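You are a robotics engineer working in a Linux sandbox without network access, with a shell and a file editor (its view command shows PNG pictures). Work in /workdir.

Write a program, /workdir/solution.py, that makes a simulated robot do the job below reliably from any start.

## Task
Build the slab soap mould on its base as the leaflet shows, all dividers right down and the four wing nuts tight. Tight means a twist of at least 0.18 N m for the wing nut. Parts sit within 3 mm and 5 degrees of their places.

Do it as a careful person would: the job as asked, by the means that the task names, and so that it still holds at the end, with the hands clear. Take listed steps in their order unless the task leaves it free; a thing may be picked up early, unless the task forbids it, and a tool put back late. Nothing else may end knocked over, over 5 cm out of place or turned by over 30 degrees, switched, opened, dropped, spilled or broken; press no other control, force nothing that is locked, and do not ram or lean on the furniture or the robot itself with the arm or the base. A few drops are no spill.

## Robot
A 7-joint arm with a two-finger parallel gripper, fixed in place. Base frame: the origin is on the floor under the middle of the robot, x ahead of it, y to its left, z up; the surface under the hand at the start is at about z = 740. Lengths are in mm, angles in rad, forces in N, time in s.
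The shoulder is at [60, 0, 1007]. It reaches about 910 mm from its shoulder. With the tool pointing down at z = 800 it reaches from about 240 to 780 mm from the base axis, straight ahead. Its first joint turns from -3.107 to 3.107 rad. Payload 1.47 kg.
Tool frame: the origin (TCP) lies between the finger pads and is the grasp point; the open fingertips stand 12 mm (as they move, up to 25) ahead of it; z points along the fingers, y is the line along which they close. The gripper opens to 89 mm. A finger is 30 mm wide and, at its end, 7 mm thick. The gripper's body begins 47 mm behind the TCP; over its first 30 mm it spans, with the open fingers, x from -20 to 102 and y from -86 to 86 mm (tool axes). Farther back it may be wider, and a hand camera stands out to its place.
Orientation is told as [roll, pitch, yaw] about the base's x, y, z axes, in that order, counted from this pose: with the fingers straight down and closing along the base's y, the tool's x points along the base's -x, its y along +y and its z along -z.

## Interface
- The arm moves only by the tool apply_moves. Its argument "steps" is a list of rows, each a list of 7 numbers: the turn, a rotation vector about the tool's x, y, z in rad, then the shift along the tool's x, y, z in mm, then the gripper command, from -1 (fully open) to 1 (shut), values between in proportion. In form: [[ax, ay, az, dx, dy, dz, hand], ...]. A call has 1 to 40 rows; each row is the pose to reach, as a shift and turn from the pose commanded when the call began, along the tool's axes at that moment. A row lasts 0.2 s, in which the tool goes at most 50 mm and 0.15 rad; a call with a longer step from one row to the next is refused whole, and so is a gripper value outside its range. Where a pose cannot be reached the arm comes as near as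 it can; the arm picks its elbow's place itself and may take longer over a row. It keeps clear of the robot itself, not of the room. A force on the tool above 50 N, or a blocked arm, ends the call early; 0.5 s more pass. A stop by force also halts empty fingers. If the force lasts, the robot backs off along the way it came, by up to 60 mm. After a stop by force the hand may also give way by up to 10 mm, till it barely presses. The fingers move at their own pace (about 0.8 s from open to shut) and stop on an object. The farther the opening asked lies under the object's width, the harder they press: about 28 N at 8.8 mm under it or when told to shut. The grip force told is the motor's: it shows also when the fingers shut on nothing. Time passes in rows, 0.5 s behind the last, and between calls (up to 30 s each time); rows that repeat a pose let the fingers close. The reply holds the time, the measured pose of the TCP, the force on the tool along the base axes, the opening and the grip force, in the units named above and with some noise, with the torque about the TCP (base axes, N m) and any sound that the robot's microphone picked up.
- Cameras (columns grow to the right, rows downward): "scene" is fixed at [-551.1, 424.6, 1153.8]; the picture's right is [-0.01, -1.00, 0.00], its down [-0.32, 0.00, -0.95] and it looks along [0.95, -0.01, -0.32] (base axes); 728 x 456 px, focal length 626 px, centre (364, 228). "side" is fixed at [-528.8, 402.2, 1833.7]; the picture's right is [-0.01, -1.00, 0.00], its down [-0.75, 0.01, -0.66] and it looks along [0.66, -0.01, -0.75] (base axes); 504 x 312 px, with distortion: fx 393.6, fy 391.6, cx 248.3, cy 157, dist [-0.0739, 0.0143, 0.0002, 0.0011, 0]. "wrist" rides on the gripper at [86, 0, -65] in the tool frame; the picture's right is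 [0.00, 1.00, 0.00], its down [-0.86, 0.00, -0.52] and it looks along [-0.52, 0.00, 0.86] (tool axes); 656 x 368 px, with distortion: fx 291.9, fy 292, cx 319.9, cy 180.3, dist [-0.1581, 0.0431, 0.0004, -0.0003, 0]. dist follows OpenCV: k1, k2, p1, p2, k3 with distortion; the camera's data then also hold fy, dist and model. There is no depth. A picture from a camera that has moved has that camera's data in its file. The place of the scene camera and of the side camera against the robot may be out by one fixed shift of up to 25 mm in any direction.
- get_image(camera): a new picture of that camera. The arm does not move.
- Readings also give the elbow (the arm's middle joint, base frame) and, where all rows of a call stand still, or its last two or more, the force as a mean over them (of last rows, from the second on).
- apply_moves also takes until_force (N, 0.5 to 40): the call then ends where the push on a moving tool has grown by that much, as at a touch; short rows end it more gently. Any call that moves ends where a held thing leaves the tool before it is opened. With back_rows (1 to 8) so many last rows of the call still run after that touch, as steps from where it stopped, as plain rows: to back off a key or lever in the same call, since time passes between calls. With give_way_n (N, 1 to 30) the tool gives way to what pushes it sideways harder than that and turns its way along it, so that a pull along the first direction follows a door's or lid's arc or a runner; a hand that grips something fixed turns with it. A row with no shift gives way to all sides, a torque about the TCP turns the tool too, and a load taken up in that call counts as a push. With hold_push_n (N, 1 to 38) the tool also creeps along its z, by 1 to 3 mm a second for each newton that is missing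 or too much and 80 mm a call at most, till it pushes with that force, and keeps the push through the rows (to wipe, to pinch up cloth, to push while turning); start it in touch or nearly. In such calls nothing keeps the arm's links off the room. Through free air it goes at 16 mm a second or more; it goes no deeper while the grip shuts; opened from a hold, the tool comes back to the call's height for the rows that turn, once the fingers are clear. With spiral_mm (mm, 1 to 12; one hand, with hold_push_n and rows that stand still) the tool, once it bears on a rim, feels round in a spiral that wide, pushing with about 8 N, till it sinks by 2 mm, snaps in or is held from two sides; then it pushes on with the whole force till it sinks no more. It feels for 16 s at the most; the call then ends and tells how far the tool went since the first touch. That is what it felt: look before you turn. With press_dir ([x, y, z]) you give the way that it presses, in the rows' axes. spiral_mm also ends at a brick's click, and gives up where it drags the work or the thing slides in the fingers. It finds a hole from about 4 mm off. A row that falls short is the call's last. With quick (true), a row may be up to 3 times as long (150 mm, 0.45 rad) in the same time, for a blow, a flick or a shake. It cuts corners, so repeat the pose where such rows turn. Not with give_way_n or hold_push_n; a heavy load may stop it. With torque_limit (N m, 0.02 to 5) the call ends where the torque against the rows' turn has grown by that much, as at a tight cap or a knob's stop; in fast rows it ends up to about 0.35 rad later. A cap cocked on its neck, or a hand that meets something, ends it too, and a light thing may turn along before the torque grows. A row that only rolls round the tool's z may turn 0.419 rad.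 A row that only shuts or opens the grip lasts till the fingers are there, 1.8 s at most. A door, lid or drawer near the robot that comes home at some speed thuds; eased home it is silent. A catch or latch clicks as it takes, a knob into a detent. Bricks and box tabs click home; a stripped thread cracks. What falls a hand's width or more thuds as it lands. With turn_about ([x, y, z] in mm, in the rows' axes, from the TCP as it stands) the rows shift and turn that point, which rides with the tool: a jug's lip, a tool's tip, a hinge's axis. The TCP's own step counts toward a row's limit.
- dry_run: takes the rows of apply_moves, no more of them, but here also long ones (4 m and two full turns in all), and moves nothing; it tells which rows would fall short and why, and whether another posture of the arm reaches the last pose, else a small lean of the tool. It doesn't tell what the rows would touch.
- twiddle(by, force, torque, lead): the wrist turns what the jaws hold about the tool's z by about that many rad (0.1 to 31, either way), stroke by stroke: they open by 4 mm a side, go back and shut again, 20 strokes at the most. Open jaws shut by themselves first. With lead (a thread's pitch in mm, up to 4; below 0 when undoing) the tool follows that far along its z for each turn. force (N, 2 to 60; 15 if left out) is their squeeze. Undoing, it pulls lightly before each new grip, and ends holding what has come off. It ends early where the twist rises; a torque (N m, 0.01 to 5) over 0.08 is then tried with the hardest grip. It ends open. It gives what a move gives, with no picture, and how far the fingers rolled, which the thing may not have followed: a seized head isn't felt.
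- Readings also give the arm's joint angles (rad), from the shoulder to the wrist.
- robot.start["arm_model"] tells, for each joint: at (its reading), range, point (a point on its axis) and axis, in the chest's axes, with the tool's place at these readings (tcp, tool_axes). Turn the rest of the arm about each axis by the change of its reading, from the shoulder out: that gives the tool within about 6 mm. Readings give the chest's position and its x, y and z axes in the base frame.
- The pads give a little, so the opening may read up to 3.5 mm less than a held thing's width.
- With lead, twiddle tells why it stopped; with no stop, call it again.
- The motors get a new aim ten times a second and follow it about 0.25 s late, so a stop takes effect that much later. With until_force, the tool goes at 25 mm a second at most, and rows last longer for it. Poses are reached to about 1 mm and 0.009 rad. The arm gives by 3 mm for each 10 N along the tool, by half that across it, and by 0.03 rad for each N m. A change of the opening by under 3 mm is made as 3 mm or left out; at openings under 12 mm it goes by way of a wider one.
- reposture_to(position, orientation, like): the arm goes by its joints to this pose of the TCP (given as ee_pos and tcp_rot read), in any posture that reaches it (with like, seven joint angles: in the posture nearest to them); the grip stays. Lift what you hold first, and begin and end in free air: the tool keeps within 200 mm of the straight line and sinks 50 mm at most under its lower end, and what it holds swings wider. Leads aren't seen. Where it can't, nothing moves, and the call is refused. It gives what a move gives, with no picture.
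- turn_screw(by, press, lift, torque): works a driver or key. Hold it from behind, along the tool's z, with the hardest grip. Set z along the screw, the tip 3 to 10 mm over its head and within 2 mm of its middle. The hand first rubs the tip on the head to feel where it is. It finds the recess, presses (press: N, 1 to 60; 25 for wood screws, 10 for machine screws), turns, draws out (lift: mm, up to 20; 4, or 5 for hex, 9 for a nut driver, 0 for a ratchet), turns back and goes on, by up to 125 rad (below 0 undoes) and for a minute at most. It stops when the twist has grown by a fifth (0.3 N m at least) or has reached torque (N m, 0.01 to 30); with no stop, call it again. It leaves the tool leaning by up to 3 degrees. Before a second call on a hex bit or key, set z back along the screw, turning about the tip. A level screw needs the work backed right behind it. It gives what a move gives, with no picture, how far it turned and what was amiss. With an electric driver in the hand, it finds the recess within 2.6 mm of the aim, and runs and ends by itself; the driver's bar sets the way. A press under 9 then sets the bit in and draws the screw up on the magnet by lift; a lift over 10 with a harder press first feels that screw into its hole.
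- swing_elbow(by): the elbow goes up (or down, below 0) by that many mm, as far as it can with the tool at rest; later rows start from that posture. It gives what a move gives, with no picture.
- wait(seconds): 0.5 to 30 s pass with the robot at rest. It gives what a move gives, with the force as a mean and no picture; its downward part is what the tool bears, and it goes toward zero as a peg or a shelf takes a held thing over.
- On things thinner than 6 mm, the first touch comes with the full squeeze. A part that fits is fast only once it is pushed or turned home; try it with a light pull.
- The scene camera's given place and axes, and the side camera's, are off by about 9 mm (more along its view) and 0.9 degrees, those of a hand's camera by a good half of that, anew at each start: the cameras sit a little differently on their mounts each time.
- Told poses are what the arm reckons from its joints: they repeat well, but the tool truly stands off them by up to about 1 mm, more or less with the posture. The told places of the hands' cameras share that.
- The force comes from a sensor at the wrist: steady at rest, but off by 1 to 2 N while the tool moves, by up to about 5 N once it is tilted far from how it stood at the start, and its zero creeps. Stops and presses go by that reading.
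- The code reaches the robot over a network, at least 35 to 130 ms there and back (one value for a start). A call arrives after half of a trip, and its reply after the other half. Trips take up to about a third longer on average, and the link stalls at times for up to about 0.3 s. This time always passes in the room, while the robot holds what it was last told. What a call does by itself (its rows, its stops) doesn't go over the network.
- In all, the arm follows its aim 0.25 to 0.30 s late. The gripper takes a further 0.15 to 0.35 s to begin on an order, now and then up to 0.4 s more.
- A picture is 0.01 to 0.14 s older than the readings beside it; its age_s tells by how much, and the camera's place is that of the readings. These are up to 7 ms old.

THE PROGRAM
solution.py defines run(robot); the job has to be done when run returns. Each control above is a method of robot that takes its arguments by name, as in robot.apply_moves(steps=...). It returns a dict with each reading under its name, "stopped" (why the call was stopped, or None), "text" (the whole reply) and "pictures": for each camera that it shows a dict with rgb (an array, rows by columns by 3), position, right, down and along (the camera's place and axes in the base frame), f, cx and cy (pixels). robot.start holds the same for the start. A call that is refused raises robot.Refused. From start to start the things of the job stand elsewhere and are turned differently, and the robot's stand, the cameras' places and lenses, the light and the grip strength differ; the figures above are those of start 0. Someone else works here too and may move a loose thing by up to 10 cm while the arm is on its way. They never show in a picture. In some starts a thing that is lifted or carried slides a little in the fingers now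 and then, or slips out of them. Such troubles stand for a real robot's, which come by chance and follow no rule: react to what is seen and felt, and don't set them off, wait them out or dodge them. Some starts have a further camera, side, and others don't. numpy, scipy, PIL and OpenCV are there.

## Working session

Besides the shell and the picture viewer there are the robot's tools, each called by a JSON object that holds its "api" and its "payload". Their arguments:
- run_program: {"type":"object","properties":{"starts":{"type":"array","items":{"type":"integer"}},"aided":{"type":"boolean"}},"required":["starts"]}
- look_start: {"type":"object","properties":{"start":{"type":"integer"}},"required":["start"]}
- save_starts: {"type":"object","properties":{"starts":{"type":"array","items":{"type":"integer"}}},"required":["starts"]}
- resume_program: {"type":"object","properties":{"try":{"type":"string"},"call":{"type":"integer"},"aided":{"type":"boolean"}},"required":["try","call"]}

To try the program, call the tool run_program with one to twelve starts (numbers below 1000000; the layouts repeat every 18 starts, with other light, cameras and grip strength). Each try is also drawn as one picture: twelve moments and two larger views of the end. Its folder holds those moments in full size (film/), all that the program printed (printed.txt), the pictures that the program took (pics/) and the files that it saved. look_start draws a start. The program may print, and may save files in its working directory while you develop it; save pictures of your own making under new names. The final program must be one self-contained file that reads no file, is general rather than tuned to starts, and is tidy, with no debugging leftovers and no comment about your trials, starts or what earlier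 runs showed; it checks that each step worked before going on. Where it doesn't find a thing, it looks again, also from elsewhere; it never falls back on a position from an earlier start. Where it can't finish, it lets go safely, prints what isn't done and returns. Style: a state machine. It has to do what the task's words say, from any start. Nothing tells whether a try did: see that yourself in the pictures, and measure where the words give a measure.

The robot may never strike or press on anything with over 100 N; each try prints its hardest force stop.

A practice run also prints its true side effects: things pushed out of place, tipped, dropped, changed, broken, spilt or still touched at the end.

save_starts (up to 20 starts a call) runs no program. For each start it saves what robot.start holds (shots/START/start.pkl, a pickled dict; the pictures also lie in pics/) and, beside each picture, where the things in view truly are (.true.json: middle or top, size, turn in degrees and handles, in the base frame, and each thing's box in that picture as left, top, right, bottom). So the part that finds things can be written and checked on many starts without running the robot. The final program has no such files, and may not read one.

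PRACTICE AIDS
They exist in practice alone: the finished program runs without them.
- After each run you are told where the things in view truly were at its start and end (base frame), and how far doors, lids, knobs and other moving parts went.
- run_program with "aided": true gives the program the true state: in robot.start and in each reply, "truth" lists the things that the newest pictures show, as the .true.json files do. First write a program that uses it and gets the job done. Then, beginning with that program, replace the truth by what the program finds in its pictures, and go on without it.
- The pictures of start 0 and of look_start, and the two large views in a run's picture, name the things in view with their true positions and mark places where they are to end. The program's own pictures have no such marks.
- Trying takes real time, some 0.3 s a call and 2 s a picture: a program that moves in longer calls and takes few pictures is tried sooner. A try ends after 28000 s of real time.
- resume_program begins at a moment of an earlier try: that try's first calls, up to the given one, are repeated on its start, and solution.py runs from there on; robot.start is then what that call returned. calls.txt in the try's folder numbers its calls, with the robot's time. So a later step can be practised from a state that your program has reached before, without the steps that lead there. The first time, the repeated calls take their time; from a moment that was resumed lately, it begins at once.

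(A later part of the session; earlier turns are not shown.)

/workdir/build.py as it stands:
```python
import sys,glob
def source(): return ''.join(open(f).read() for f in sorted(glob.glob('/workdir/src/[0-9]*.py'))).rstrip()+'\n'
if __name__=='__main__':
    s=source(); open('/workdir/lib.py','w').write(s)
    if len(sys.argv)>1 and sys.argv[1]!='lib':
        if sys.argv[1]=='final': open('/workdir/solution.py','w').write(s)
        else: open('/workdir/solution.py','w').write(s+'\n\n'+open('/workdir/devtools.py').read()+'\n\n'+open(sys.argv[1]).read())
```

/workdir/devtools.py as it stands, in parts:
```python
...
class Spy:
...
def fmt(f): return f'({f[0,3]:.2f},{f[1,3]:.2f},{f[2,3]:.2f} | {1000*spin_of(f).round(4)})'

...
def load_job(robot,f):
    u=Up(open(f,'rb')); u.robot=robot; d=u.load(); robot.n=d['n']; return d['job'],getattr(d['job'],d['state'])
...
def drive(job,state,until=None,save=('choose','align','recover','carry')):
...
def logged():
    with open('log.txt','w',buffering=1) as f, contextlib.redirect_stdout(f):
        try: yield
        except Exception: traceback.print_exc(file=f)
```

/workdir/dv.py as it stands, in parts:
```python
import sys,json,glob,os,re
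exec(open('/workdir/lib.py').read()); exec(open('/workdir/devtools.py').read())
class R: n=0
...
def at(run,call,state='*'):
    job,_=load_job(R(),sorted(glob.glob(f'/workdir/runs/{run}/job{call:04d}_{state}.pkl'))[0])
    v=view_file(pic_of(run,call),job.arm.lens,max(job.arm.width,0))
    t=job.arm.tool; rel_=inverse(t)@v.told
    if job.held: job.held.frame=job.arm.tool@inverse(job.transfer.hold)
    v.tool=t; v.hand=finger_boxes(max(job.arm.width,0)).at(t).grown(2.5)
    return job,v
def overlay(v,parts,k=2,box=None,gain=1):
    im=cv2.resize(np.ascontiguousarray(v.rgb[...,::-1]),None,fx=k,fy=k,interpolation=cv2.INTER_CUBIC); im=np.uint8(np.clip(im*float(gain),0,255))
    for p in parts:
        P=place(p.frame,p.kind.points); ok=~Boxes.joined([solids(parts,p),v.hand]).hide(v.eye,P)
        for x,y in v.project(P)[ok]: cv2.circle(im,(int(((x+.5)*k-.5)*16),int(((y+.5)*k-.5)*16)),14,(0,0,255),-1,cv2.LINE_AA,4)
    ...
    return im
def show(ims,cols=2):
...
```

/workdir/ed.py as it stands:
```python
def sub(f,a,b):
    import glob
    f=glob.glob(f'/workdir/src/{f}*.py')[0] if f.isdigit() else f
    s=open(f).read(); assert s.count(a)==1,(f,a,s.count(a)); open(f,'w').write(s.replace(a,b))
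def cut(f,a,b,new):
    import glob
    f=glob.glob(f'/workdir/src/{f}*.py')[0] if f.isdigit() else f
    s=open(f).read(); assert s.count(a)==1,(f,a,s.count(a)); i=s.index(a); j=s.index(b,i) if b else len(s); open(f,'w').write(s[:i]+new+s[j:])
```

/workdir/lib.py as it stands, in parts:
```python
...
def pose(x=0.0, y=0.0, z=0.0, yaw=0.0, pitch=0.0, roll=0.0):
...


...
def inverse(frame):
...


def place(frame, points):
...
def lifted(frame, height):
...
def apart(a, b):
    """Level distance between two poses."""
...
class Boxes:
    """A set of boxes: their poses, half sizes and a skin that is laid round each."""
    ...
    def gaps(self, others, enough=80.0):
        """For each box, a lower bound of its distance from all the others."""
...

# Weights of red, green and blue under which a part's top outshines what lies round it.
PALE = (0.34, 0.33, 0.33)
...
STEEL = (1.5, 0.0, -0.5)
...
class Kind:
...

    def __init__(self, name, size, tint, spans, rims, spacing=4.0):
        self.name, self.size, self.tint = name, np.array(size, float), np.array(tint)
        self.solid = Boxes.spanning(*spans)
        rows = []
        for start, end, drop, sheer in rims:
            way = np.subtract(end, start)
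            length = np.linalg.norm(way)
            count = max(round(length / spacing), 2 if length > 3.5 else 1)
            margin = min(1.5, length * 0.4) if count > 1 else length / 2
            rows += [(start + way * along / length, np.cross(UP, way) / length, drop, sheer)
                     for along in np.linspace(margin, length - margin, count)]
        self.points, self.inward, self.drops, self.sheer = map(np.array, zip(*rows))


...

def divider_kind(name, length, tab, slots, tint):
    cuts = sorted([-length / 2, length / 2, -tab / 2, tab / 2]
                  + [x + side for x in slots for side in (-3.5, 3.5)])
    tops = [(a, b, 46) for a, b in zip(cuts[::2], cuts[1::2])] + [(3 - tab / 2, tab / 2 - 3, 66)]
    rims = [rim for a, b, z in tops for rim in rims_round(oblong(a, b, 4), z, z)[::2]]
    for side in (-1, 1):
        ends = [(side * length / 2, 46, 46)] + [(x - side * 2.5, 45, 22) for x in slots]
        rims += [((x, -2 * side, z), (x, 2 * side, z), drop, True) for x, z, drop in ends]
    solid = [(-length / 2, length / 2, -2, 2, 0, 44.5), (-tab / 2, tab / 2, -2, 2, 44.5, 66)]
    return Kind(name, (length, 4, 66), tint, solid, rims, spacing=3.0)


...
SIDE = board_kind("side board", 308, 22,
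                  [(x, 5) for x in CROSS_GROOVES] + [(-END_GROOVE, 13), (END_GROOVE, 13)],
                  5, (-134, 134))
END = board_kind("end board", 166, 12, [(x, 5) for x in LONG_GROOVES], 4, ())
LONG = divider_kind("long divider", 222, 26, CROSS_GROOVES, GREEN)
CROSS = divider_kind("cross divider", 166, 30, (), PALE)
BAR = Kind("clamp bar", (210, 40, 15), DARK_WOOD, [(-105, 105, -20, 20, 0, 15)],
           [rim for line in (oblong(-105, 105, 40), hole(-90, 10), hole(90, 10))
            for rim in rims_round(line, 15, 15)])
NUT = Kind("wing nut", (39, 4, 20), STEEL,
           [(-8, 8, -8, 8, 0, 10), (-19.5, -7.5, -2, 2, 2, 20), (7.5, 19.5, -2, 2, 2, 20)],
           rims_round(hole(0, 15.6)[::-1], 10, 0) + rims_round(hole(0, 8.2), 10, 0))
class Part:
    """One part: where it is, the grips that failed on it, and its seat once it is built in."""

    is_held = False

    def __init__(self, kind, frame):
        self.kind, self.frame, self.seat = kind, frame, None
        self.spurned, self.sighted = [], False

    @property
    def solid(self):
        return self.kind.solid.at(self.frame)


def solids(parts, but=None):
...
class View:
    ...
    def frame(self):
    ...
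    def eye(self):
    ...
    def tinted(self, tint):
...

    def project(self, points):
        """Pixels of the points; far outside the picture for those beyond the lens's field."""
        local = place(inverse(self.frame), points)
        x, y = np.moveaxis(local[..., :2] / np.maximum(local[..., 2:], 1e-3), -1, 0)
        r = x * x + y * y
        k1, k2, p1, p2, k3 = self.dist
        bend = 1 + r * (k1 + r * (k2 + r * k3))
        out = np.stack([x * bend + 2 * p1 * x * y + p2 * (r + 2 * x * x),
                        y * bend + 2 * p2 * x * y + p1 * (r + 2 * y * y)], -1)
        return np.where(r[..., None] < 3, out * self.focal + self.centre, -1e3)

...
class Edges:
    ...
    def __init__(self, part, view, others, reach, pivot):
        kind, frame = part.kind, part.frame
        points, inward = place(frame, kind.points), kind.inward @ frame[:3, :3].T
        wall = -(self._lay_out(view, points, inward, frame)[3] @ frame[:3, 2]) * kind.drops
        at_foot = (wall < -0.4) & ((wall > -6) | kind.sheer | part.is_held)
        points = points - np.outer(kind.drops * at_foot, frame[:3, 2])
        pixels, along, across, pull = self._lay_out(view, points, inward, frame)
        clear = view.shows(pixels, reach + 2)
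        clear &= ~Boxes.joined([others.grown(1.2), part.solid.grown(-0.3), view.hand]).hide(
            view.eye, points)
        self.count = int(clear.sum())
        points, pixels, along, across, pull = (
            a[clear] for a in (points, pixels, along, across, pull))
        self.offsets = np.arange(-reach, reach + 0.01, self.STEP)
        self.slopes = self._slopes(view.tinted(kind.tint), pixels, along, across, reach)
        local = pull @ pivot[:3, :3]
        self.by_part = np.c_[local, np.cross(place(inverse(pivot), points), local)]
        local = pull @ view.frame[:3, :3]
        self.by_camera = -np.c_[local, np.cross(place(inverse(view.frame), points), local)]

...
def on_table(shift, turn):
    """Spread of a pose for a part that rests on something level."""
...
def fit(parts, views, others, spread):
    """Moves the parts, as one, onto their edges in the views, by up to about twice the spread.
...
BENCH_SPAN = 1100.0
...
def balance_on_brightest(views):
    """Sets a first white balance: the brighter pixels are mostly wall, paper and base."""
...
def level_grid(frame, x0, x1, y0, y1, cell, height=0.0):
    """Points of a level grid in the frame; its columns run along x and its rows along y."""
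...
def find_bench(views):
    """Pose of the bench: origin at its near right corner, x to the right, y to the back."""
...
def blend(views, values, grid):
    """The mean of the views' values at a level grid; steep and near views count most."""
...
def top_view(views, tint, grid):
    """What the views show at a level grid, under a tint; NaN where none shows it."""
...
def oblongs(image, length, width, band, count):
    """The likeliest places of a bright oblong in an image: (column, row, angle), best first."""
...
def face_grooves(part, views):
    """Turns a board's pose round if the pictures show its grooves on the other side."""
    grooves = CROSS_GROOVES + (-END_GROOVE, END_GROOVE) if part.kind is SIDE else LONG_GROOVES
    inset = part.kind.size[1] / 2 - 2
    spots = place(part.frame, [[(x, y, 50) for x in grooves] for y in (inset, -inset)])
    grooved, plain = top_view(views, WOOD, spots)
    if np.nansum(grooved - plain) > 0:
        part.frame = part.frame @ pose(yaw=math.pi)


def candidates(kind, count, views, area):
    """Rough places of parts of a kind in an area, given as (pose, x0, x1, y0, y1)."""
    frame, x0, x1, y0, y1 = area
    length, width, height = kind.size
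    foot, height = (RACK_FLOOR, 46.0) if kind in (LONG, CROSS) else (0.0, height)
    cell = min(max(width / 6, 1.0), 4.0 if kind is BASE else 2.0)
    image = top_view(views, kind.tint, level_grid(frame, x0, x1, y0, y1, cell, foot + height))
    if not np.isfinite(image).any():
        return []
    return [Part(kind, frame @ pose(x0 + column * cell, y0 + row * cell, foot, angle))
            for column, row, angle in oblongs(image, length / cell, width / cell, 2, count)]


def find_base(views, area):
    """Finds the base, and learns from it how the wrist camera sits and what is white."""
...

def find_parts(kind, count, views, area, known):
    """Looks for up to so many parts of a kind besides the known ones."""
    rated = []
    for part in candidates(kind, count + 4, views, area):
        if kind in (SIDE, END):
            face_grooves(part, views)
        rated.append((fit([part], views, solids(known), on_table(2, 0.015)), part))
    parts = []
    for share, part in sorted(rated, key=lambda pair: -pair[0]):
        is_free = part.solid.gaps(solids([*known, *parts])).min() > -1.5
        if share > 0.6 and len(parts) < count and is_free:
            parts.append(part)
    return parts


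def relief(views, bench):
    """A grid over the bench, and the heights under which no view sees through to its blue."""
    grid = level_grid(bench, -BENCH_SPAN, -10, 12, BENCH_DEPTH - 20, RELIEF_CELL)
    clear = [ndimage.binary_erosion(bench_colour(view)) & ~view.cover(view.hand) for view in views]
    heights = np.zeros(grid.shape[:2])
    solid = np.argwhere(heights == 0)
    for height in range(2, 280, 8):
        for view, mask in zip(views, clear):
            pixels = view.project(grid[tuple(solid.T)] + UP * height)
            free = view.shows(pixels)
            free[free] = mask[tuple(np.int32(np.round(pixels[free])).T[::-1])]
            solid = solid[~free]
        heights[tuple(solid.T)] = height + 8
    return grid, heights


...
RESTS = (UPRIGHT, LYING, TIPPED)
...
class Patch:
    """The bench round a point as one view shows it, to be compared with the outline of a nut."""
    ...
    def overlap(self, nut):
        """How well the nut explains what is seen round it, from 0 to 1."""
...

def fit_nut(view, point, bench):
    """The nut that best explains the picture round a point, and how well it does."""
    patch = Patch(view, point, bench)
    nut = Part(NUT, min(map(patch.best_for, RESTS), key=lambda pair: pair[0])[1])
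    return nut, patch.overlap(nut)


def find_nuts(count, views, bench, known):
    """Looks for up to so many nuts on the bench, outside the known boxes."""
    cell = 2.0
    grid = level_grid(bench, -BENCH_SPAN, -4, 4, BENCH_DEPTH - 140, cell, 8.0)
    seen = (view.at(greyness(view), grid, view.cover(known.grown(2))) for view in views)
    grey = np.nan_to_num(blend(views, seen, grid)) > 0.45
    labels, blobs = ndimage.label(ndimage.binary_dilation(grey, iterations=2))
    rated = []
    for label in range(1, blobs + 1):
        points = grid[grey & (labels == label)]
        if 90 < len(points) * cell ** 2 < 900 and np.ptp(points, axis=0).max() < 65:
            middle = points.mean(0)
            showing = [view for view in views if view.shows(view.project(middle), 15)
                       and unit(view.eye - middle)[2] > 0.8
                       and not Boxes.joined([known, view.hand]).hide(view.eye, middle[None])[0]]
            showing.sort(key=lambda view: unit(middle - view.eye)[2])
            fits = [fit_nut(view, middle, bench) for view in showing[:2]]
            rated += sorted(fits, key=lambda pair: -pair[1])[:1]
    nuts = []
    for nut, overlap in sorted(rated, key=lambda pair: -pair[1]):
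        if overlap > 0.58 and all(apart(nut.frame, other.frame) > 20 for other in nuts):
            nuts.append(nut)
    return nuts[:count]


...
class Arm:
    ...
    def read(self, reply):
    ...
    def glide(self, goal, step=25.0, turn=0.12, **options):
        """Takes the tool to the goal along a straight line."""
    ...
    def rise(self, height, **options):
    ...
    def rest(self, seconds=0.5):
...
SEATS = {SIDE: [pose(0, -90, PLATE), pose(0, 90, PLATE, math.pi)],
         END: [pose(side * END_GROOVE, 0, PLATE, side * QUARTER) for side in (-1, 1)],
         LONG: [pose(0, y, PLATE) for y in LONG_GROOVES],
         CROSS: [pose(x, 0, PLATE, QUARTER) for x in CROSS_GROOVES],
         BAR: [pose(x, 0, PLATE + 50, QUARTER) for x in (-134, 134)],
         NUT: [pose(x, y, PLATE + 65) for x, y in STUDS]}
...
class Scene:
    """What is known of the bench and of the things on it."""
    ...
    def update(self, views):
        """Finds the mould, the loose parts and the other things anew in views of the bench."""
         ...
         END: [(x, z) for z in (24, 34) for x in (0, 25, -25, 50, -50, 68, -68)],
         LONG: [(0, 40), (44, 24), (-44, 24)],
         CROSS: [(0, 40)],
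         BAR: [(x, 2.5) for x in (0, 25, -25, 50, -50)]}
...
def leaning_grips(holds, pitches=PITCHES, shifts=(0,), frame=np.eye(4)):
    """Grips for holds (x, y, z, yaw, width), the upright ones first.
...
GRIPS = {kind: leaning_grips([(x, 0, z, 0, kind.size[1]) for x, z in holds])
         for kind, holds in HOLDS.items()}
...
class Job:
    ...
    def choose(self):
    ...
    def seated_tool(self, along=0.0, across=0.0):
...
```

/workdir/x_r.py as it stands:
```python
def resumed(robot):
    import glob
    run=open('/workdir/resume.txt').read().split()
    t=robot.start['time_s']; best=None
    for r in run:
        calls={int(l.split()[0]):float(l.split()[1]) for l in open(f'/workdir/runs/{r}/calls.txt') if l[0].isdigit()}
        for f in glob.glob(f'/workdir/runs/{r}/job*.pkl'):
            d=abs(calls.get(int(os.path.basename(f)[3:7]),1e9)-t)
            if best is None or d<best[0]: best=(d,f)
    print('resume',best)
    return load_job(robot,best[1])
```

```bash
cd /workdir; python3 pl.py 033_start7 306 337 | sed -E "s/ w=.*stopped.*/ STOP/; s/ w=.*//" | cut -c1-130; cat > q24.py <<'E'
exec(open('dv.py').read())
run='033_start7'
ims=[]
for c in (317,340):
    job,v=at(run,c,'align'); ims.append(overlay(v,[job.held],gain=1.3))
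show([cv2.resize(i,None,fx=.7,fy=.7,interpolation=cv2.INTER_AREA) for i in ims],2)
E
python3 q24.py
```

```text
== 306 choose long divider t=517
== 306 approach long divider t=517
#307 n=2  p=[-7.9,744.2,1069.0] F=[0.7,2.8,0.0] M=[-0.34,0.09,0.27]
   fit long dividerx1 0.65 [-0.58 -0.50 -0.00 | 0 -0 -1]
== 311 grasp long divider t=554
#312 n=2  p=[625.6,264.5,848.3] F=[-0.7,0.7,-0.6] M=[-0.12,-0.09,0.0]
#313 n=8 {'until_force': 5} p=[625.4,264.0,811.0] F=[-0.8,1.2,-0.4] M=[-0.19,-0.1,0.0]
#314 n=2  p=[625.5,264.0,810.8] F=[-0.7,1.1,-0.5] M=[-0.19,-0.1,0.0]
#315 n=6  p=[625.1,264.1,875.9] F=[-0.8,1.0,-1.4] M=[-0.16,-0.1,-0.01]
== 315 carry long divider t=560
== 317 align long divider t=565
   fit long dividerx1 0.84 [-1.80 -0.35 -0.07 | 3 -0 -0]
   fit long dividerx1 0.94 [1.01 -0.31 -0.89 | 0 -49 -1]
   fit long dividerx1 0.90 [0.21 -0.05 0.06 | -0 -4 -1]
   fit basex6 0.63 [0.75 0.24 0.00 | -0 -0 -0]
   fit basex6 0.97 [0.00 -0.00 0.00 | 0 -0 -0]
   HELD long divider true-model [ 0.6 -0.6 -3.5] tilt 0 0.2 SLID
== 319 enter long divider t=566
#320 n=3  p=[379.7,544.8,888.8] F=[-1.2,1.1,-1.0] M=[-0.17,-0.15,0.01]
#321 n=3 {'until_force': 3} p=[380.0,544.1,881.2] F=[-1.0,1.3,-1.1] M=[-0.2,-0.13,0.01]
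#322 n=1 {'until_force': 3} p=[379.6,545.9,879.4] F=[-0.8,0.9,-0.6] M=[-0.15,-0.11,0.0]
#323 n=7 {'until_force': 2.5} p=[379.0,546.0,877.5] F=[-1.1,1.6,-0.8] M=[-0.22,-0.08,0.0] STOP
#324 n=3  p=[381.0,545.3,890.3] F=[-0.8,1.0,-1.5] M=[-0.17,-0.11,-0.01]
#325 n=3 {'until_force': 3} p=[380.6,545.1,882.8] F=[-0.9,0.9,-0.9] M=[-0.13,-0.12,0.0]
#326 n=2 {'until_force': 3} p=[379.7,546.1,879.1] F=[-1.0,1.1,-0.5] M=[-0.18,-0.1,-0.01]
#327 n=7 {'until_force': 2.5} p=[379.6,546.6,878.3] F=[-2.4,1.6,0.7] M=[-0.17,-0.12,-0.03] STOP
#328 n=3  p=[379.4,543.3,888.4] F=[-0.8,1.0,-1.0] M=[-0.16,-0.1,0.0]
#329 n=3 {'until_force': 3} p=[379.2,543.7,881.6] F=[-0.8,1.0,-0.9] M=[-0.18,-0.11,0.0]
#330 n=1 {'until_force': 3} p=[379.4,544.4,879.3] F=[-1.4,1.3,-0.6] M=[-0.14,-0.14,0.01] STOP
#331 n=2  p=[380.9,544.1,889.0] F=[-1.2,1.1,-1.3] M=[-0.17,-0.17,-0.01]
#332 n=3 {'until_force': 3} p=[380.7,543.8,882.2] F=[-1.2,1.2,-1.1] M=[-0.2,-0.16,0.0]
#333 n=2 {'until_force': 3} p=[380.8,544.2,879.4] F=[-1.2,1.3,0.6] M=[-0.28,-0.23,-0.01]
#334 n=7 {'until_force': 2.5} p=[380.6,544.2,869.7] F=[-1.4,2.3,2.0] M=[-0.33,-0.34,0.05]
== 334 insert long divider t=586
#335 n=16 {'until_force': 8} p=[381.5,543.9,852.8] F=[-1.9,1.4,1.3] M=[-0.3,-0.21,-0.01] STOP
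#336 n=11 {'until_force': 14} p=[381.9,545.0,852.6] F=[-1.3,1.1,0.3] M=[-0.23,-0.13,-0.01] STOP
#337 n=2 {'hold_push_n': 12,'spiral_mm': 2,} p=[380.6,545.0,851.5] F=[-2.3,2.9,5.7] M=[-0.2,-0.12,0.13]
```

View /workdir/v/m.jpg

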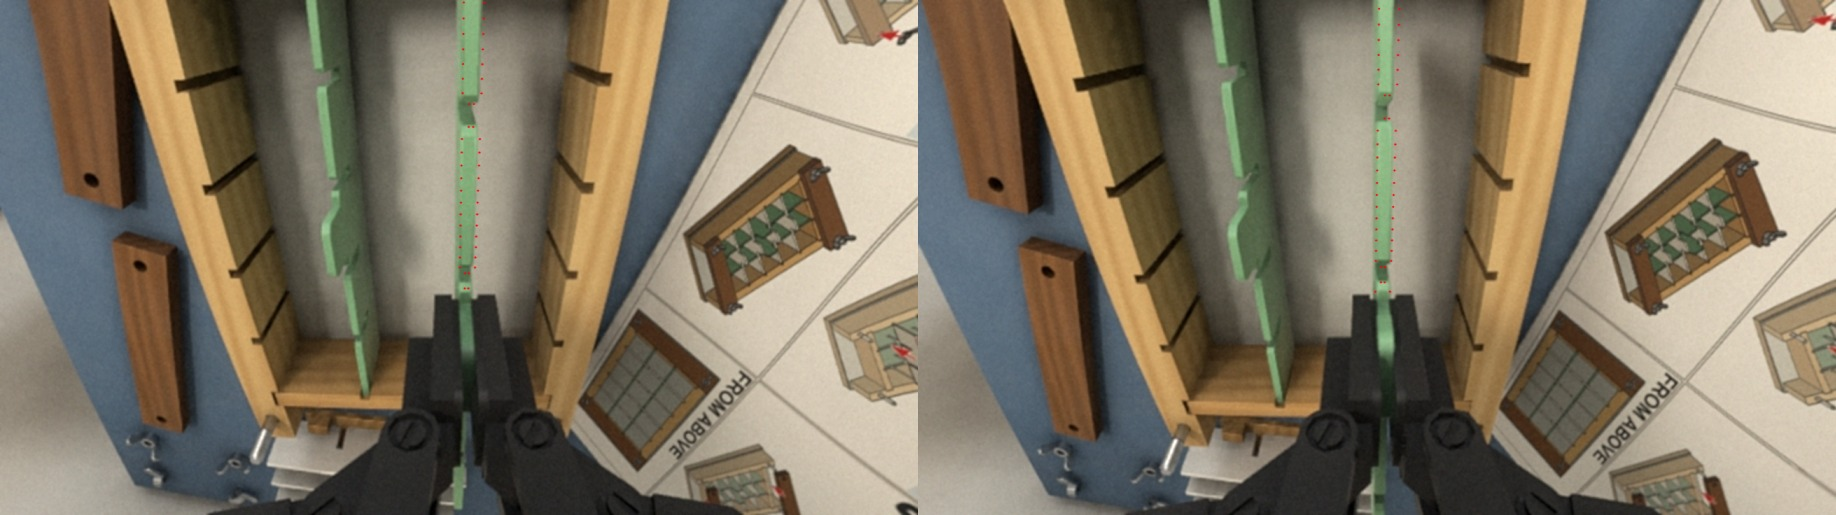

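```bash
cd /workdir; cat > q24.py <<'E'
exec(open('dv.py').read())
out={}
for run in sorted(glob.glob('runs/033*')+glob.glob('runs/029*')):
    job,_=load_job(R(),sorted(glob.glob(run+'/job*choose.pkl'))[0]); views=job.views
    for p in job.scene.parts:
        k=p.kind
        if k is NUT: continue
        z=46 if k in(LONG,CROSS) else k.size[2]
        xs=np.linspace(-.4,.4,17)*k.size[0]
        pts=place(p.frame,[[(x,0,z) for x in xs]])
        c=np.array([np.nanmedian(top_view(views,t,pts)) for t in np.eye(3)])
        out.setdefault(k.name,[]).append([c[1],c[0]/c[1],c[2]/c[1]])
for k,v in out.items(): v=np.array(v); print(k,len(v),v.min(0),np.median(v,0),v.max(0))
E
python3 q24.py
echo 033_start7 > resume.txt
cat > x_f.py <<'E'
exec(open('/workdir/x_r.py').read())
def run(robot):
    with logged():
        robot=Spy(robot,False); robot.loud=()
        job,state=resumed(robot); arm=job.arm
        for z in (40,26):
            GRIPS[LONG]=leaning_grips([(0,0,z,0,4)])
            drive(job,job.choose,lambda j,s:s.__name__=='enter',save=())
            seated=job.seated_tool(6,0); robot.verbose=True
            arm.glide(lifted(seated,58),step=5); arm.rest(); print(arm.force,arm.torque)
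            for k in range(3): arm.rise(-2,step=1,until_force=1.2)
            for k in range(8):
                arm.rise(-1.5); 
            arm.rise(25); robot.verbose=False
            T=job.transfer; T.goal,T.over_goal,T.seat=T.origin,T.over_part,None
            drive(job,job.carry,lambda j,s:s.__name__=='survey',save=())
E
python3 build.py x_f.py
```

```text
base 10 [1.01 0.99 1.  ] [1.01 1.   1.  ] [1.02 1.   1.01]
side board 20 [0.68 1.41 0.45] [0.82 1.47 0.49] [0.97 1.55 0.54]
end board 20 [0.67 1.55 0.42] [0.75 1.58 0.45] [0.87 1.63 0.49]
long divider 20 [0.46 0.59 0.62] [0.54 0.61 0.64] [0.68 0.63 0.67]
cross divider 40 [0.86 1.01 0.93] [1.06 1.04 0.96] [1.24 1.06 0.99]
clamp bar 19 [0.19 1.81 0.49] [0.21 1.92 0.51] [0.23 1.99 0.61]
```

{"api": "resume_program", "payload": {"try": "033_start7", "call": 306, "aided": true}}

```text
start 7: the program ran to its end; ended at 602 s after 65 calls; force stops 0; side effects: none; picture: runs/034_start7/film.png
truly, at the start (base frame, mm): mould base middle [361.0, 523.0, 791.0], turned -35.0 degrees; side board middle [177.0, 636.0, 765.0], turned -135.0 degrees; end board middle [60.0, 684.0, 765.0], turned -138.0 degrees; clamp bar middle [187.0, 436.0, 747.0], turned 37.0 degrees; side board middle [83.0, 634.0, 765.0], turned -133.0 degrees; end board middle [27.0, 722.0, 765.0], turned -127.0 degrees; clamp bar middle [353.0, 264.0, 747.0], turned 37.0 degrees; long divider middle [625.0, 263.0, 779.0], turned 47.0 degrees; long divider middle [648.0, 241.0, 779.0], turned 47.0 degrees; cross divider middle [531.0, 351.0, 779.0], turned 47.0 degrees; cross divider middle [555.0, 329.0, 779.0], turned 47.0 degrees; cross divider middle [578.0, 307.0, 779.0], turned 47.0 degrees; cross divider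 middle [601.0, 285.0, 779.0], turned 47.0 degrees; wing nut middle [426.0, 128.0, 750.0], turned 0.0 degrees; wing nut middle [471.0, 69.0, 748.0], turned -38.0 degrees; wing nut middle [498.0, 188.0, 750.0], turned 66.0 degrees
truly, at the end (base frame, mm): mould base middle [361.0, 523.0, 791.0], turned -35.0 degrees; side board middle [310.0, 449.0, 787.0], turned -35.0 degrees; end board middle [268.0, 588.0, 787.0], turned -125.0 degrees; clamp bar middle [187.0, 436.0, 747.0], turned 37.0 degrees; side board middle [413.0, 597.0, 787.0], turned 145.0 degrees; end board middle [456.0, 458.0, 787.0], turned 55.0 degrees; clamp bar middle [353.0, 264.0, 747.0], turned 37.0 degrees; long divider middle [625.0, 262.0, 779.0], turned 47.0 degrees; long divider middle [347.0, 500.0, 795.0], turned 145.0 degrees; cross divider middle [532.0, 351.0, 779.0], turned 47.0 degrees; cross divider middle [555.0, 329.0, 779.0], turned 47.0 degrees; cross divider middle [578.0, 307.0, 779.0], turned 47.0 degrees; cross divider middle [601.0, 285.0, 779.0], turned 47.0 degrees; wing nut middle [426.0, 128.0, 750.0], turned 0.0 degrees; wing nut middle [471.0, 69.0, 748.0], turned -38.0 degrees; wing nut middle [498.0, 188.0, 750.0], turned 66.0 degrees
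```

```bash
cd /workdir; python3 pl.py 034_start7 | grep -E "^#|HELD|^\[|fit long" | sed -E "s/ w=.*stopped.*/ STOP/; s/ w=.*//" | cut -c1-130
```

```text
   fit long dividerx1 0.68 [-0.56 -0.59 -0.00 | 0 -0 -0]
   fit long dividerx1 0.82 [-2.00 -0.08 -0.05 | 2 -0 0]
   fit long dividerx1 0.86 [0.29 -0.03 -1.38 | 1 -35 -0]
   fit long dividerx1 0.86 [0.09 -0.03 0.01 | 0 -2 -1]
   HELD long divider true-model [ 0.6 -1.  -3.7] tilt 0 0.2 SLID
#320 n=4  p=[384.4,540.9,884.7] F=[-1.0,1.3,-0.7] M=[-0.2,-0.13,0.0]
[-1.   1.2 -0.6] [-0.2  -0.13  0.  ]
#322 n=3 {'until_force': 1.2} p=[384.3,541.2,882.4] F=[-0.9,0.8,-0.7] M=[-0.13,-0.12,0.0]
#323 n=3 {'until_force': 1.2} p=[384.3,541.1,881.5] F=[-0.9,1.0,-0.5] M=[-0.16,-0.12,0.0]
#324 n=3 {'until_force': 1.2} p=[384.5,541.0,879.9] F=[-0.9,1.1,0.0] M=[-0.19,-0.15,0.0] STOP
#325 n=1  p=[384.7,541.0,879.9] F=[-0.8,1.0,1.6] M=[-0.33,-0.28,-0.02]
#326 n=1  p=[384.3,541.5,878.6] F=[-1.4,1.2,1.9] M=[-0.34,-0.31,-0.03]
#327 n=1  p=[384.7,541.7,877.5] F=[-1.8,1.3,2.0] M=[-0.29,-0.32,-0.02]
#328 n=1  p=[384.5,541.9,875.2] F=[-1.8,1.4,2.2] M=[-0.3,-0.31,-0.02]
#329 n=1  p=[384.8,541.3,873.9] F=[-1.5,1.4,2.1] M=[-0.35,-0.32,-0.02]
#330 n=1  p=[384.5,541.3,872.6] F=[-2.0,1.5,1.8] M=[-0.3,-0.35,-0.01]
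#331 n=1  p=[384.2,541.5,870.8] F=[-2.2,1.6,2.1] M=[-0.31,-0.36,-0.02]
#332 n=1  p=[384.9,540.9,869.6] F=[-2.0,1.8,2.0] M=[-0.3,-0.35,0.01]
#333 n=1  p=[384.2,540.9,893.2] F=[-0.8,1.0,-0.9] M=[-0.16,-0.1,0.0]
   fit long dividerx1 0.61 [4.24 0.39 -0.00 | 0 -0 1]
   fit long dividerx1 0.93 [0.30 -0.05 -0.04 | 1 -0 -0]
   fit long dividerx1 1.00 [0.58 -0.08 2.45 | 2 -45 -1]
   fit long dividerx1 1.00 [0.04 -0.02 0.06 | 1 -1 -1]
   HELD long divider true-model [ 0.2 -0.8  0.4] tilt 0 0.2
#352 n=4  p=[382.2,542.1,870.2] F=[-0.9,1.1,-0.7] M=[-0.17,-0.12,0.0]
[-0.9  1.1 -0.8] [-0.17 -0.12  0.  ]
#354 n=3 {'until_force': 1.2} p=[382.7,542.0,868.1] F=[-1.0,0.9,-0.6] M=[-0.14,-0.15,0.0]
#355 n=2 {'until_force': 1.2} p=[382.6,542.1,866.6] F=[-1.1,1.0,-0.9] M=[-0.16,-0.15,0.0]
#356 n=2 {'until_force': 1.2} p=[382.7,542.2,864.4] F=[-1.0,1.2,-0.7] M=[-0.19,-0.14,0.01]
#357 n=1  p=[382.7,542.3,863.2] F=[-1.0,1.4,-0.9] M=[-0.22,-0.14,0.0]
#358 n=1  p=[382.9,542.1,862.1] F=[-0.9,1.2,-0.5] M=[-0.21,-0.15,0.0]
#359 n=1  p=[382.7,542.6,861.3] F=[-1.6,1.0,1.9] M=[-0.34,-0.37,-0.02]
#360 n=1  p=[382.5,542.7,860.4] F=[-1.6,1.1,2.6] M=[-0.35,-0.36,-0.03]
#361 n=1  p=[382.2,543.1,858.8] F=[-2.0,1.3,2.3] M=[-0.38,-0.42,-0.04]
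#362 n=1  p=[381.8,542.8,857.0] F=[-1.5,1.7,2.2] M=[-0.3,-0.46,0.07]
#363 n=1  p=[382.2,542.9,855.6] F=[-1.5,1.7,2.4] M=[-0.37,-0.4,0.01]
#364 n=1  p=[382.1,543.0,854.1] F=[-1.8,1.4,2.4] M=[-0.35,-0.43,0.01]
#365 n=1  p=[383.1,542.1,878.0] F=[-1.0,0.8,-0.4] M=[-0.12,-0.13,0.0]
```

```bash
cd /workdir; cp -r src src_v4; cat > e1.py <<'E'
from ed import *
# nuts: centre the patch on the nut
cut('55','def fit_nut(','def find_nuts','''def fit_nut(view, point, bench):
    """The nut that best explains the picture round a point, and how well it does."""
    for _ in range(3):
        patch = Patch(view, point, bench)
        nut = Part(NUT, min(map(patch.best_for, RESTS), key=lambda pair: pair[0])[1])
        point = place(nut.frame, [0, 0, 10])
        if apart(pose(*point), patch.frame) < 15:
            break
    return nut, patch.overlap(nut)


''')
# colours
cut('30','# Weights of red','PLATE = ','''class Material:
    """How a material looks.

    The tint weighs red, green and blue so that a top face outshines what lies round it.
    The hue is the logarithms of its red and of its blue over its green.
    """

    def __init__(self, tint, hue):
        self.tint, self.hue = np.float32(tint), np.float32(hue)


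PALE = Material((0.34, 0.33, 0.33), (0.02, -0.02))
WOOD = Material((0.7, 0.0, -0.7), (0.42, -0.76))
DARK_WOOD = Material((1.2, -1.4, -0.3), (0.65, -0.65))
GREEN = Material((-1.0, 2.0, -1.0), (-0.49, -0.45))

''')
sub('30','def __init__(self, name, size, tint, spans, rims, spacing=4.0):\n        self.name, self.size, self.tint = name, np.array(size, float), np.array(tint)',
 'def __init__(self, name, size, material, spans, rims, spacing=4.0):\n        self.name, self.size, self.material = name, np.array(size, float), material')
sub('30','def divider_kind(name, length, tab, slots, tint):','def divider_kind(name, length, tab, slots, material):')
sub('30','(length, 4, 66), tint, solid','(length, 4, 66), material, solid')
sub('30','(39, 4, 20), STEEL','(39, 4, 20), PALE')
sub('30','    is_held = False\n\n','')
sub('30','self.spurned, self.sighted = [], False','self.spurned, self.sighted, self.is_held = [], False, False')
sub('40','view.tinted(kind.tint)','view.tinted(kind.material.tint)')
sub('40','''    def project(self, points):''','''    def likeness(self, material):
        """For each pixel, from 0 to 1, how near its hue is to that of the material."""
        logs = np.log(cv2.GaussianBlur(self.light, (0, 0), 0.6) + 0.002)
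        misses = logs[..., ::2] - logs[..., 1:2] - material.hue
        return np.exp(-(misses ** 2).sum(-1) / 0.25 ** 2)

    def project(self, points):''')
sub('50','top_view(views, WOOD, spots)','top_view(views, WOOD.tint, spots)')
sub('50','''    image = top_view(views, kind.tint, level_grid(frame, x0, x1, y0, y1, cell, foot + height))
''','''    grid = level_grid(frame, x0, x1, y0, y1, cell, foot + height)
    image = top_view(views, kind.material.tint, grid)
''')
cut('50','def find_parts(','def relief','''def has_its_colour(part, views):
    kind = part.kind
    top = place(part.frame, kind.points + kind.inward * min(kind.size[1] / 2, 5))[None]
    likeness = blend(views, (view.at(view.likeness(kind.material), top) for view in views), top)
    return np.mean(np.nan_to_num(likeness) > 0.4) > 0.5


def find_parts(kind, count, views, area, known):
    """Looks for up to so many parts of a kind besides the known ones."""
    rated = []
    for part in candidates(kind, count + 4, views, area):
        if kind in (SIDE, END):
            face_grooves(part, views)
        rated.append((fit([part], views, solids(known), on_table(2, 0.015)), part))
    parts = []
    for share, part in sorted(rated, key=lambda pair: -pair[0]):
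        is_free = part.solid.gaps(solids([*known, *parts])).min() > -1.5
        if share > 0.45 and len(parts) < count and is_free and has_its_colour(part, views):
            parts.append(part)
    return parts


''')
sub('75','LONG: [(0, 40), (44, 24), (-44, 24)],','LONG: [(0, 26), (0, 40), (44, 24), (-44, 24)],')
sub('75','CROSS: [(0, 40)],','CROSS: [(0, 26), (0, 40)],')
E
python3 e1.py; python3 build.py lib; cat > q26.py <<'E'
exec(open('dv.py').read())
import sys
from multiprocessing import Pool
def one(run):
    job,_=load_job(R(),sorted(glob.glob(run+'/job*choose.pkl'))[0]); views=job.views; sc=job.scene; out=[]
    known=[sc.base]
    for kind in (SIDE,END,LONG,CROSS,BAR):
        area=(sc.bench,-560,0,-20,560) if kind in(LONG,CROSS) else (sc.bench,-BENCH_SPAN,0,-40,560)
        r=[]
        for part in candidates(kind,len(SEATS[kind])+4,views,area):
            if kind in(SIDE,END): face_grooves(part,views)
            s=fit([part],views,solids(known),on_table(2,.015))
            top=place(part.frame,kind.points+kind.inward*min(kind.size[1]/2,5))[None]
            l=blend(views,(v.at(v.likeness(kind.material),top) for v in views),top)
            real=any(apart(part.frame,p.frame)<5 for p in sc.loose if p.kind is kind)
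            r.append((round(s,2),round(np.mean(np.nan_to_num(l)>.4),2),'*' if real else ''))
        known+=[p for p in sc.loose if p.kind is kind]
        out.append(kind.name[:4]+' '+' '.join(f'{a}/{b}{c}' for a,b,c in sorted(r,reverse=True) if a>.35))
    return run[5:]+' '+' | '.join(out)
print('\n'.join(Pool(4).map(one,sorted(glob.glob('runs/033*')+glob.glob('runs/029*')))))
E
nproc; time python3 q26.py
```

```text
2
029_start0 side 0.96/0.98* 0.93/0.98* 0.59/0.87 0.59/0.87 0.54/0.73 | end  1.0/0.98* 0.88/1.0* 0.52/0.34 0.37/0.58 | long 0.89/1.0* 0.78/1.0* 0.56/0.92 0.43/0.85 0.43/0.78 0.43/0.78 | cros 1.0/1.0* 0.98/1.0* 0.94/1.0* 0.86/1.0* 0.79/0.0 0.74/0.0 0.52/0.71 | clam 0.72/0.98* 0.66/0.97* 0.41/0.27
029_start2 side 0.96/0.98* 0.95/0.99* 0.68/0.8 0.62/0.87 0.61/0.87 | end  1.0/0.96* 0.93/0.99* 0.57/0.62 0.39/0.73 | long 0.93/1.0* 0.88/1.0* 0.65/0.92 0.52/0.78 0.49/0.78 0.45/0.81 | cros 0.99/1.0* 0.99/1.0* 0.89/1.0* 0.87/1.0* 0.81/0.0 0.78/0.0 0.42/0.76 0.4/0.73 | clam 0.94/0.96* 0.73/0.99* 0.38/0.34
029_start4 side 0.95/0.99* 0.95/0.99* 0.61/0.86 0.6/0.87 0.6/0.68 0.53/0.75 | end  0.99/1.0* 0.92/0.98* 0.8/1.0 0.57/0.37 0.37/0.72 | long 0.93/1.0* 0.86/1.0* 0.66/0.93 0.52/0.79 0.5/0.75 0.49/0.68 | cros 0.99/1.0* 0.98/1.0* 0.93/1.0* 0.8/0.0 0.78/0.0 0.77/1.0* 0.77/0.0 | clam 0.68/0.99* 0.64/0.98* 0.44/0.34 0.43/0.03
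029_start9 side 0.95/0.98* 0.93/0.99* 0.61/0.87 0.59/0.87 0.59/0.68 | end  0.93/0.98* 0.91/0.98* 0.42/0.62 | long 0.92/1.0* 0.88/1.0* 0.68/0.92 0.59/0.78 0.54/0.78 0.5/0.7 | cros 0.98/1.0* 0.91/1.0* 0.9/1.0* 0.9/1.0* 0.82/0.0 0.8/0.0 0.55/0.86 | clam 0.88/0.98* 0.78/0.97* 0.58/0.3 0.41/0.29
033_start10 side 0.99/0.98* 0.99/0.96* 0.76/0.79 0.65/0.84 0.64/0.86 0.63/0.87 | end  0.99/0.99* 0.91/0.97* 0.88/0.99 0.56/0.98 0.46/0.6 | long 0.97/1.0* 0.89/1.0* 0.57/0.77 0.5/0.71 0.5/0.68 0.5/0.66 | cros 0.99/1.0* 0.98/1.0* 0.91/1.0* 0.89/1.0* 0.78/0.0 0.56/0.77 0.47/0.77 0.38/0.8 | clam 0.96/0.97 0.78/0.98* 0.59/0.37 0.46/0.33
033_start3 side 0.96/0.99* 0.93/0.97* 0.7/0.81 0.68/0.78 0.61/0.85 0.58/0.77 | end  1.0/0.99* 0.95/0.97* 0.55/0.7 0.36/0.52 | long 0.87/1.0* 0.78/1.0* 0.65/0.92 0.59/0.92 0.59/0.86 0.44/0.78 | cros 0.97/1.0* 0.92/1.0* 0.91/1.0* 0.79/0.0 0.79/0.0 0.74/1.0* 0.59/0.89 | clam 0.79/0.98* 0.73/0.96* 0.45/0.22
033_start5 side 0.98/0.99* 0.94/0.99* 0.72/0.8 0.68/0.8 0.66/0.8 0.63/0.68 | end  0.99/0.97* 0.93/0.98* 0.91/1.0 0.71/0.82 0.36/0.18 | long 0.94/1.0* 0.8/1.0* 0.61/0.95 0.51/0.67 0.46/0.84 0.4/0.75 | cros 0.99/1.0* 0.97/1.0* 0.92/1.0* 0.8/0.0 0.74/0.0 0.69/1.0* 0.46/0.73 | clam 0.81/0.96* 0.65/0.99* 0.36/0.28
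033_start6 side 0.98/0.98* 0.95/0.99* 0.73/0.8 0.6/0.87 0.59/0.87 0.59/0.76 | end  0.94/0.98* 0.94/0.97* 0.54/0.47 0.44/1.0 | long 0.95/1.0* 0.9/1.0* 0.6/0.79 0.54/0.66 0.5/0.66 0.49/0.74 | cros 0.99/1.0* 0.98/1.0* 0.88/1.0* 0.86/1.0* 0.71/0.88 0.58/0.8 0.53/0.77 0.38/0.73 | clam 0.8/0.96* 0.64/0.99* 0.44/0.34
033_start7 side 0.96/0.99* 0.93/1.0* 0.61/0.87 0.6/0.87 0.59/0.87 0.54/0.77 | end  1.0/0.97* 0.92/0.98* 0.78/1.0 0.65/0.86 0.53/0.22 | long 0.95/1.0* 0.87/1.0* 0.52/0.66 0.51/0.68 0.46/0.75 0.46/0.68 | cros 0.99/1.0* 0.97/1.0* 0.89/1.0* 0.83/1.0* 0.74/0.0 0.55/0.75 0.4/0.73 | clam 0.68/0.97* 0.65/0.99* 0.44/0.33
033_start8 side 0.96/0.98* 0.95/0.98* 0.68/0.8 0.62/0.87 0.61/0.76 0.59/0.87 | end  1.0/0.97* 0.9/1.0* 0.52/0.7 | long 0.9/1.0* 0.86/1.0* 0.65/0.93 0.49/0.77 0.47/0.78 0.46/0.78 | cros 0.99/1.0* 0.98/1.0* 0.97/1.0* 0.82/1.0* 0.76/0.0 0.76/0.0 0.74/0.0 0.51/0.62 | clam 0.76/0.99* 0.7/0.97* 0.4/0.31
real	3m0.444s
user	5m49.117s
sys	0m3.004s
```

```bash
cd /workdir; cat > e1.py <<'E'
from ed import *
sub('50','np.mean(np.nan_to_num(likeness) > 0.4) > 0.5','np.mean(np.nan_to_num(likeness) > 0.4) > 0.9')
sub('50','if share > 0.45 and len','if share > 0.5 and len')
E
python3 e1.py; python3 build.py lib; cat > q24.py <<'E'
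exec(open('dv.py').read())
run='runs/033_start10'
job,_=load_job(R(),sorted(glob.glob(run+'/job*choose.pkl'))[0]); views=job.views; sc=job.scene
print([(p.kind.name[:4],p.frame[:2,3].round()) for p in sc.loose])
views[0].lens.mount=np.eye(4)
for v in views: v.jitter=np.eye(4)
area=(sc.bench,-BENCH_SPAN,0,-40,560); base=find_base(views,area)
known=[base]+[p for p in sc.loose if p.kind not in(BAR,NUT)]
for p in candidates(BAR,6,views,area):
    f=p.frame; s=fit([p],views,solids(known),on_table(2,0.015)); print(fmt(f),fmt(p.frame),round(s,2),p.solid.gaps(solids(known)).min(),has_its_colour(p,views))
E
python3 q24.py; python3 pl.py 033_start10 0 472 | grep -E "== .*(survey|set_down|slide|grasp clamp)"
```

```text
[('side', array([487., 378.])), ('side', array([520., 443.])), ('end ', array([607., 541.])), ('end ', array([433., 489.])), ('long', array([ 592., -212.])), ('long', array([ 585., -180.])), ('cros', array([ 573., -118.])), ('cros', array([566., -86.])), ('cros', array([ 579., -149.])), ('cros', array([560., -55.])), ('clam', array([352., -34.])), ('wing', array([ 327., -267.])), ('wing', array([ 410., -230.])), ('wing', array([ 438., -109.])), ('wing', array([ 336., -188.]))]
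(377.24,205.93,740.00 | [    0.      0.  -1374.9]) (375.90,206.88,740.00 | [   -0.     -0.  -1379.3]) 0.96 50.56527589664193 True
(352.44,-34.96,740.00 | [   -0.     -0.  -1608.3]) (351.59,-34.17,740.00 | [    0.     0. -1620.]) 0.76 80.0 True
(796.16,792.97,740.00 | [   -0.     -0.  -1574.9]) (796.16,788.07,740.00 | [    0.     0. -1570.]) 0.39 80.0 False
(400.03,773.13,740.00 | [    0.      0.  -1041.6]) (400.62,778.01,740.00 | [   -0.     -0.  -1058.2]) 0.17 80.0 False
(795.65,833.53,740.00 | [    0.      0.  -1541.6]) (796.06,832.89,740.00 | [    0.      0.  -1568.7]) 0.56 80.0 False
(441.64,668.43,740.00 | [   -0.     -0.  -1574.9]) (441.23,672.92,740.00 | [   -0.     -0.  -1555.2]) 0.17 64.16904284973835 False
== 320 grasp clamp bar t=514
```

```bash
cd /workdir; cat > q24.py <<'E'
exec(open('dv.py').read())
run='runs/033_start10'
job,_=load_job(R(),sorted(glob.glob(run+'/job*choose.pkl'))[0]); views=job.views; sc=job.scene
views[0].lens.mount=np.eye(4)
for v in views: v.jitter=np.eye(4)
area=(sc.bench,-BENCH_SPAN,0,-40,560); base=find_base(views,area)
known=[base]+[p for p in sc.loose if p.kind not in(BAR,NUT)]
rng=np.random.default_rng(0)
for k in range(6):
  area=(sc.bench@pose(*rng.normal(0,4,2),0,rng.normal(0,.015)),-BENCH_SPAN,0,-40,560)
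  for p in candidates(BAR,6,views,area):
    if apart(p.frame,pose(376,206))<60:
      f=p.frame; s=fit([p],views,solids(known),on_table(2,0.015)); print(k,fmt(f),fmt(p.frame),round(s,2))
print(len(sc.clutter.halves),(Boxes([pose(376,206,750)],[[5,5,5]]).gaps(sc.clutter)))
E
python3 q24.py; git diff 2>/dev/null | head -0; diff src_v4/50_finding.py src/50_finding.py | head -0; sed -n 1,12p runs/033_start10/log.txt | cut -c1-150
```

```text
0 (378.32,205.55,740.00 | [    0.      0.  -1365.3]) (375.90,206.88,740.00 | [   -0.     -0.  -1379.3]) 0.96
1 (378.34,207.20,740.00 | [    0.      0.  -1369.5]) (375.90,206.88,740.00 | [   -0.     -0.  -1379.3]) 0.96
2 (376.82,206.11,740.00 | [    0.      0.  -1385.5]) (375.90,206.88,740.00 | [   -0.     -0.  -1379.3]) 0.96
3 (377.58,205.56,740.00 | [    0.      0.  -1374.3]) (375.90,206.88,740.00 | [   -0.     -0.  -1379.3]) 0.96
4 (377.78,205.72,740.00 | [    0.      0.  -1360.3]) (375.90,206.88,740.00 | [   -0.     -0.  -1379.3]) 0.96
5 (377.75,206.46,740.00 | [    0.      0.  -1379.7]) (375.90,206.88,740.00 | [   -0.     -0.  -1379.3]) 0.96
98 [-6.]
== 0 orient  t=0 real=0
#2 repost n=0  t=2 (0.4) p=[305.7, 307.9, 1049.1] r=[-0.421, -0.15, 0.768] F=[0.1, -0.2, -0.1] M=[0.02, 0.0, 0.01] w=88.9 0.0 q=[ 1.76 -0.35 -0.52  2.
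#3 repost n=0  t=4 (0.5) p=[403.1, 208.9, 1054.6] r=[0.283, -0.117, -1.178] F=[0.5, 0.0, 0.2] M=[0.0, 0.08, 0.0] w=88.9 0.0 q=[ 0.96 -0.48 -0.26  2.31
#4 repost n=0  t=7 (0.5) p=[477.1, 49.9, 1079.8] r=[0.0, 0.543, 3.138] F=[0.4, 0.1, -0.1] M=[-0.02, 0.06, -0.01] w=88.9 0.1 q=[ 0.14 -0.6   0.    2.46
#7 repost n=0  t=9 (0.3) p=[477.0, 49.8, 1129.4] r=[0.002, 0.543, -3.142] F=[0.2, 0.1, -0.1] M=[-0.01, 0.03, -0.01] w=88.9 0.0 q=[ 0.15 -0.6   0.    2
#8 repost n=0  t=12 (0.5) p=[486.0, -107.9, 1059.9] r=[-0.003, 0.541, 1.566] F=[-0.7, 0.0, -0.7] M=[-0.05, -0.09, 0.05] w=88.9 0.1 q=[-0.   -0.18  0.0
#11 repost n=0  t=14 (0.3) p=[485.9, -107.6, 1109.8] r=[-0.004, 0.539, 1.569] F=[-0.4, -0.3, -0.9] M=[-0.04, -0.05, 0.02] w=88.9 0.0 q=[-0.   -0.18  0
#12 repost n=0  t=16 (0.4) p=[545.8, 3.3, 1060.1] r=[0.0, 0.541, 1.569] F=[-0.5, -0.2, -0.7] M=[-0.03, -0.06, 0.03] w=88.9 0.1 q=[ 0.1   0.09  0.16  1
#15 repost n=0  t=19 (0.4) p=[546.1, 3.4, 1109.8] r=[0.002, 0.541, 1.571] F=[-0.6, -0.1, -0.4] M=[-0.02, -0.08, 0.05] w=88.9 0.0 q=[ 0.11  0.09  0.16 
#16 repost n=0  t=21 (0.4) p=[526.3, 134.6, 1061.7] r=[0.0, 0.452, 1.567] F=[-0.3, -0.2, -0.5] M=[0.0, -0.03, 0.02] w=88.9 0.0 q=[ 0.48  0.17  0.    1
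#19 repost n=0  t=25 (0.6) p=[526.0, 185.0, 1126.7] r=[-0.003, 0.599, 3.138] F=[0.6, 0.1, -0.2] M=[-0.01, 0.06, -0.01] w=88.9 0.1 q=[ 0.44 -0.32  0.02
#20 repost n=0  t=26 (0.3) p=[526.8, 185.0, 1076.7] r=[-0.003, 0.597, 3.138] F=[0.5, -0.1, -0.2] M=[0.01, 0.04, 0.01] w=88.9 0.0 q=[ 0.42 -0.3   0.03 
```

```bash
cd /workdir; cat > q24.py <<'E'
import glob
exec(open('dv.py').read().replace("exec(open('/workdir/lib.py').read())","exec(''.join(open(f).read() for f in sorted(glob.glob('/workdir/src_v4/[0-9]*.py'))))"))
run='runs/033_start10'
job,_=load_job(R(),sorted(glob.glob(run+'/job*choose.pkl'))[0]); views=job.views
views[0].lens.mount=np.eye(4)
for v in views: v.jitter=np.eye(4)
balance_on_brightest(views)
sc=Scene(find_bench(views)); LOUD[0]=2; sc.update(views)
print([(p.kind.name[:4],p.frame[:2,3].round()) for p in sc.loose])
E
python3 q24.py | grep -E "clam"
```

```text
   fit clamp barx1 0.76 [-0.05 -0.99 0.00 | 0 0 4]
   fit clamp barx1 0.52 [-1.58 0.59 0.00 | -0 -0 -23]
   fit clamp barx1 0.11 [2.70 2.85 0.00 | 0 0 -4]
   fit clamp barx1 0.38 [-1.64 -0.67 0.00 | -0 0 -43]
   fit clamp barx1 0.08 [0.90 1.40 -0.00 | -0 0 7]
   fit clamp barx1 0.18 [-4.08 -2.72 -0.00 | 0 -0 16]
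[('side', array([487., 378.])), ('side', array([520., 443.])), ('end ', array([606., 541.])), ('end ', array([432., 489.])), ('long', array([ 591., -211.])), ('long', array([ 585., -179.])), ('cros', array([ 572., -117.])), ('cros', array([566., -86.])), ('cros', array([ 579., -148.])), ('cros', array([560., -54.])), ('clam', array([352., -34.])), ('wing', array([ 327., -267.])), ('wing', array([ 410., -230.])), ('wing', array([ 438., -109.])), ('wing', array([ 336., -188.]))]
```

```bash
cd /workdir; cat > q24.py <<'E'
import glob
exec(open('dv.py').read())
run='runs/033_start10'
job,_=load_job(R(),sorted(glob.glob(run+'/job*choose.pkl'))[0]); views=job.views; b0=job.scene.bench
views[0].lens.mount=np.eye(4)
for v in views: v.jitter=np.eye(4)
balance_on_brightest(views)
b=find_bench(views); print(fmt(b0),fmt(b),place(inverse(b0),[376,206,740]))
area=(b,-BENCH_SPAN,0,-40,560); base=find_base(views,area)
for p in candidates(BAR,6,views,area): print(fmt(p.frame))
g=level_grid(b,-BENCH_SPAN,0,-40,560,2,15)
t=top_view(views,DARK_WOOD.tint,g); print(oblongs(t,105,20,2,6))
show([cv2.resize(cv2.cvtColor(np.uint8(np.clip(128+300*np.nan_to_num(t),0,255))[::-1],cv2.COLOR_GRAY2BGR),None,fx=2,fy=2)],1)
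E
python3 q24.py
```

```text
(286.00,-280.00,740.00 | [    0.      0.  -1570.8]) (293.43,-308.52,740.00 | [    0.      0.  -1553.3]) [-486.   90.    0.]
(352.58,-34.27,740.00 | [   -0.     -0.  -1624.1])
(378.33,205.66,740.00 | [    0.      0.  -1390.8])
(880.39,786.65,740.00 | [   0.     0.  -224.1])
(796.86,786.33,740.00 | [    0.      0.  -1524.1])
(1043.63,773.99,740.00 | [   -0.     -0.  -3090.8])
(928.62,772.80,740.00 | [  0.    0.  -24.1])
[(np.float64(413.4118993108305), np.float64(51.96354693702696), np.float64(-0.0707963267948919)), (np.float64(293.6889945059347), np.float64(66.92941865884683), np.float64(0.16253700653844216)), (np.float64(7.623522528225692), np.float64(322.9936972689636), np.float64(1.3292036732051127)), (np.float64(7.053835197162847), np.float64(281.2320569352276), np.float64(0.029203673205108416)), (np.float64(15.37438823333374), np.float64(404.4887850471692), np.float64(-1.5374629934615631)), (np.float64(14.965782939351243), np.float64(346.98275548294936), np.float64(1.5292036732051129))]
```

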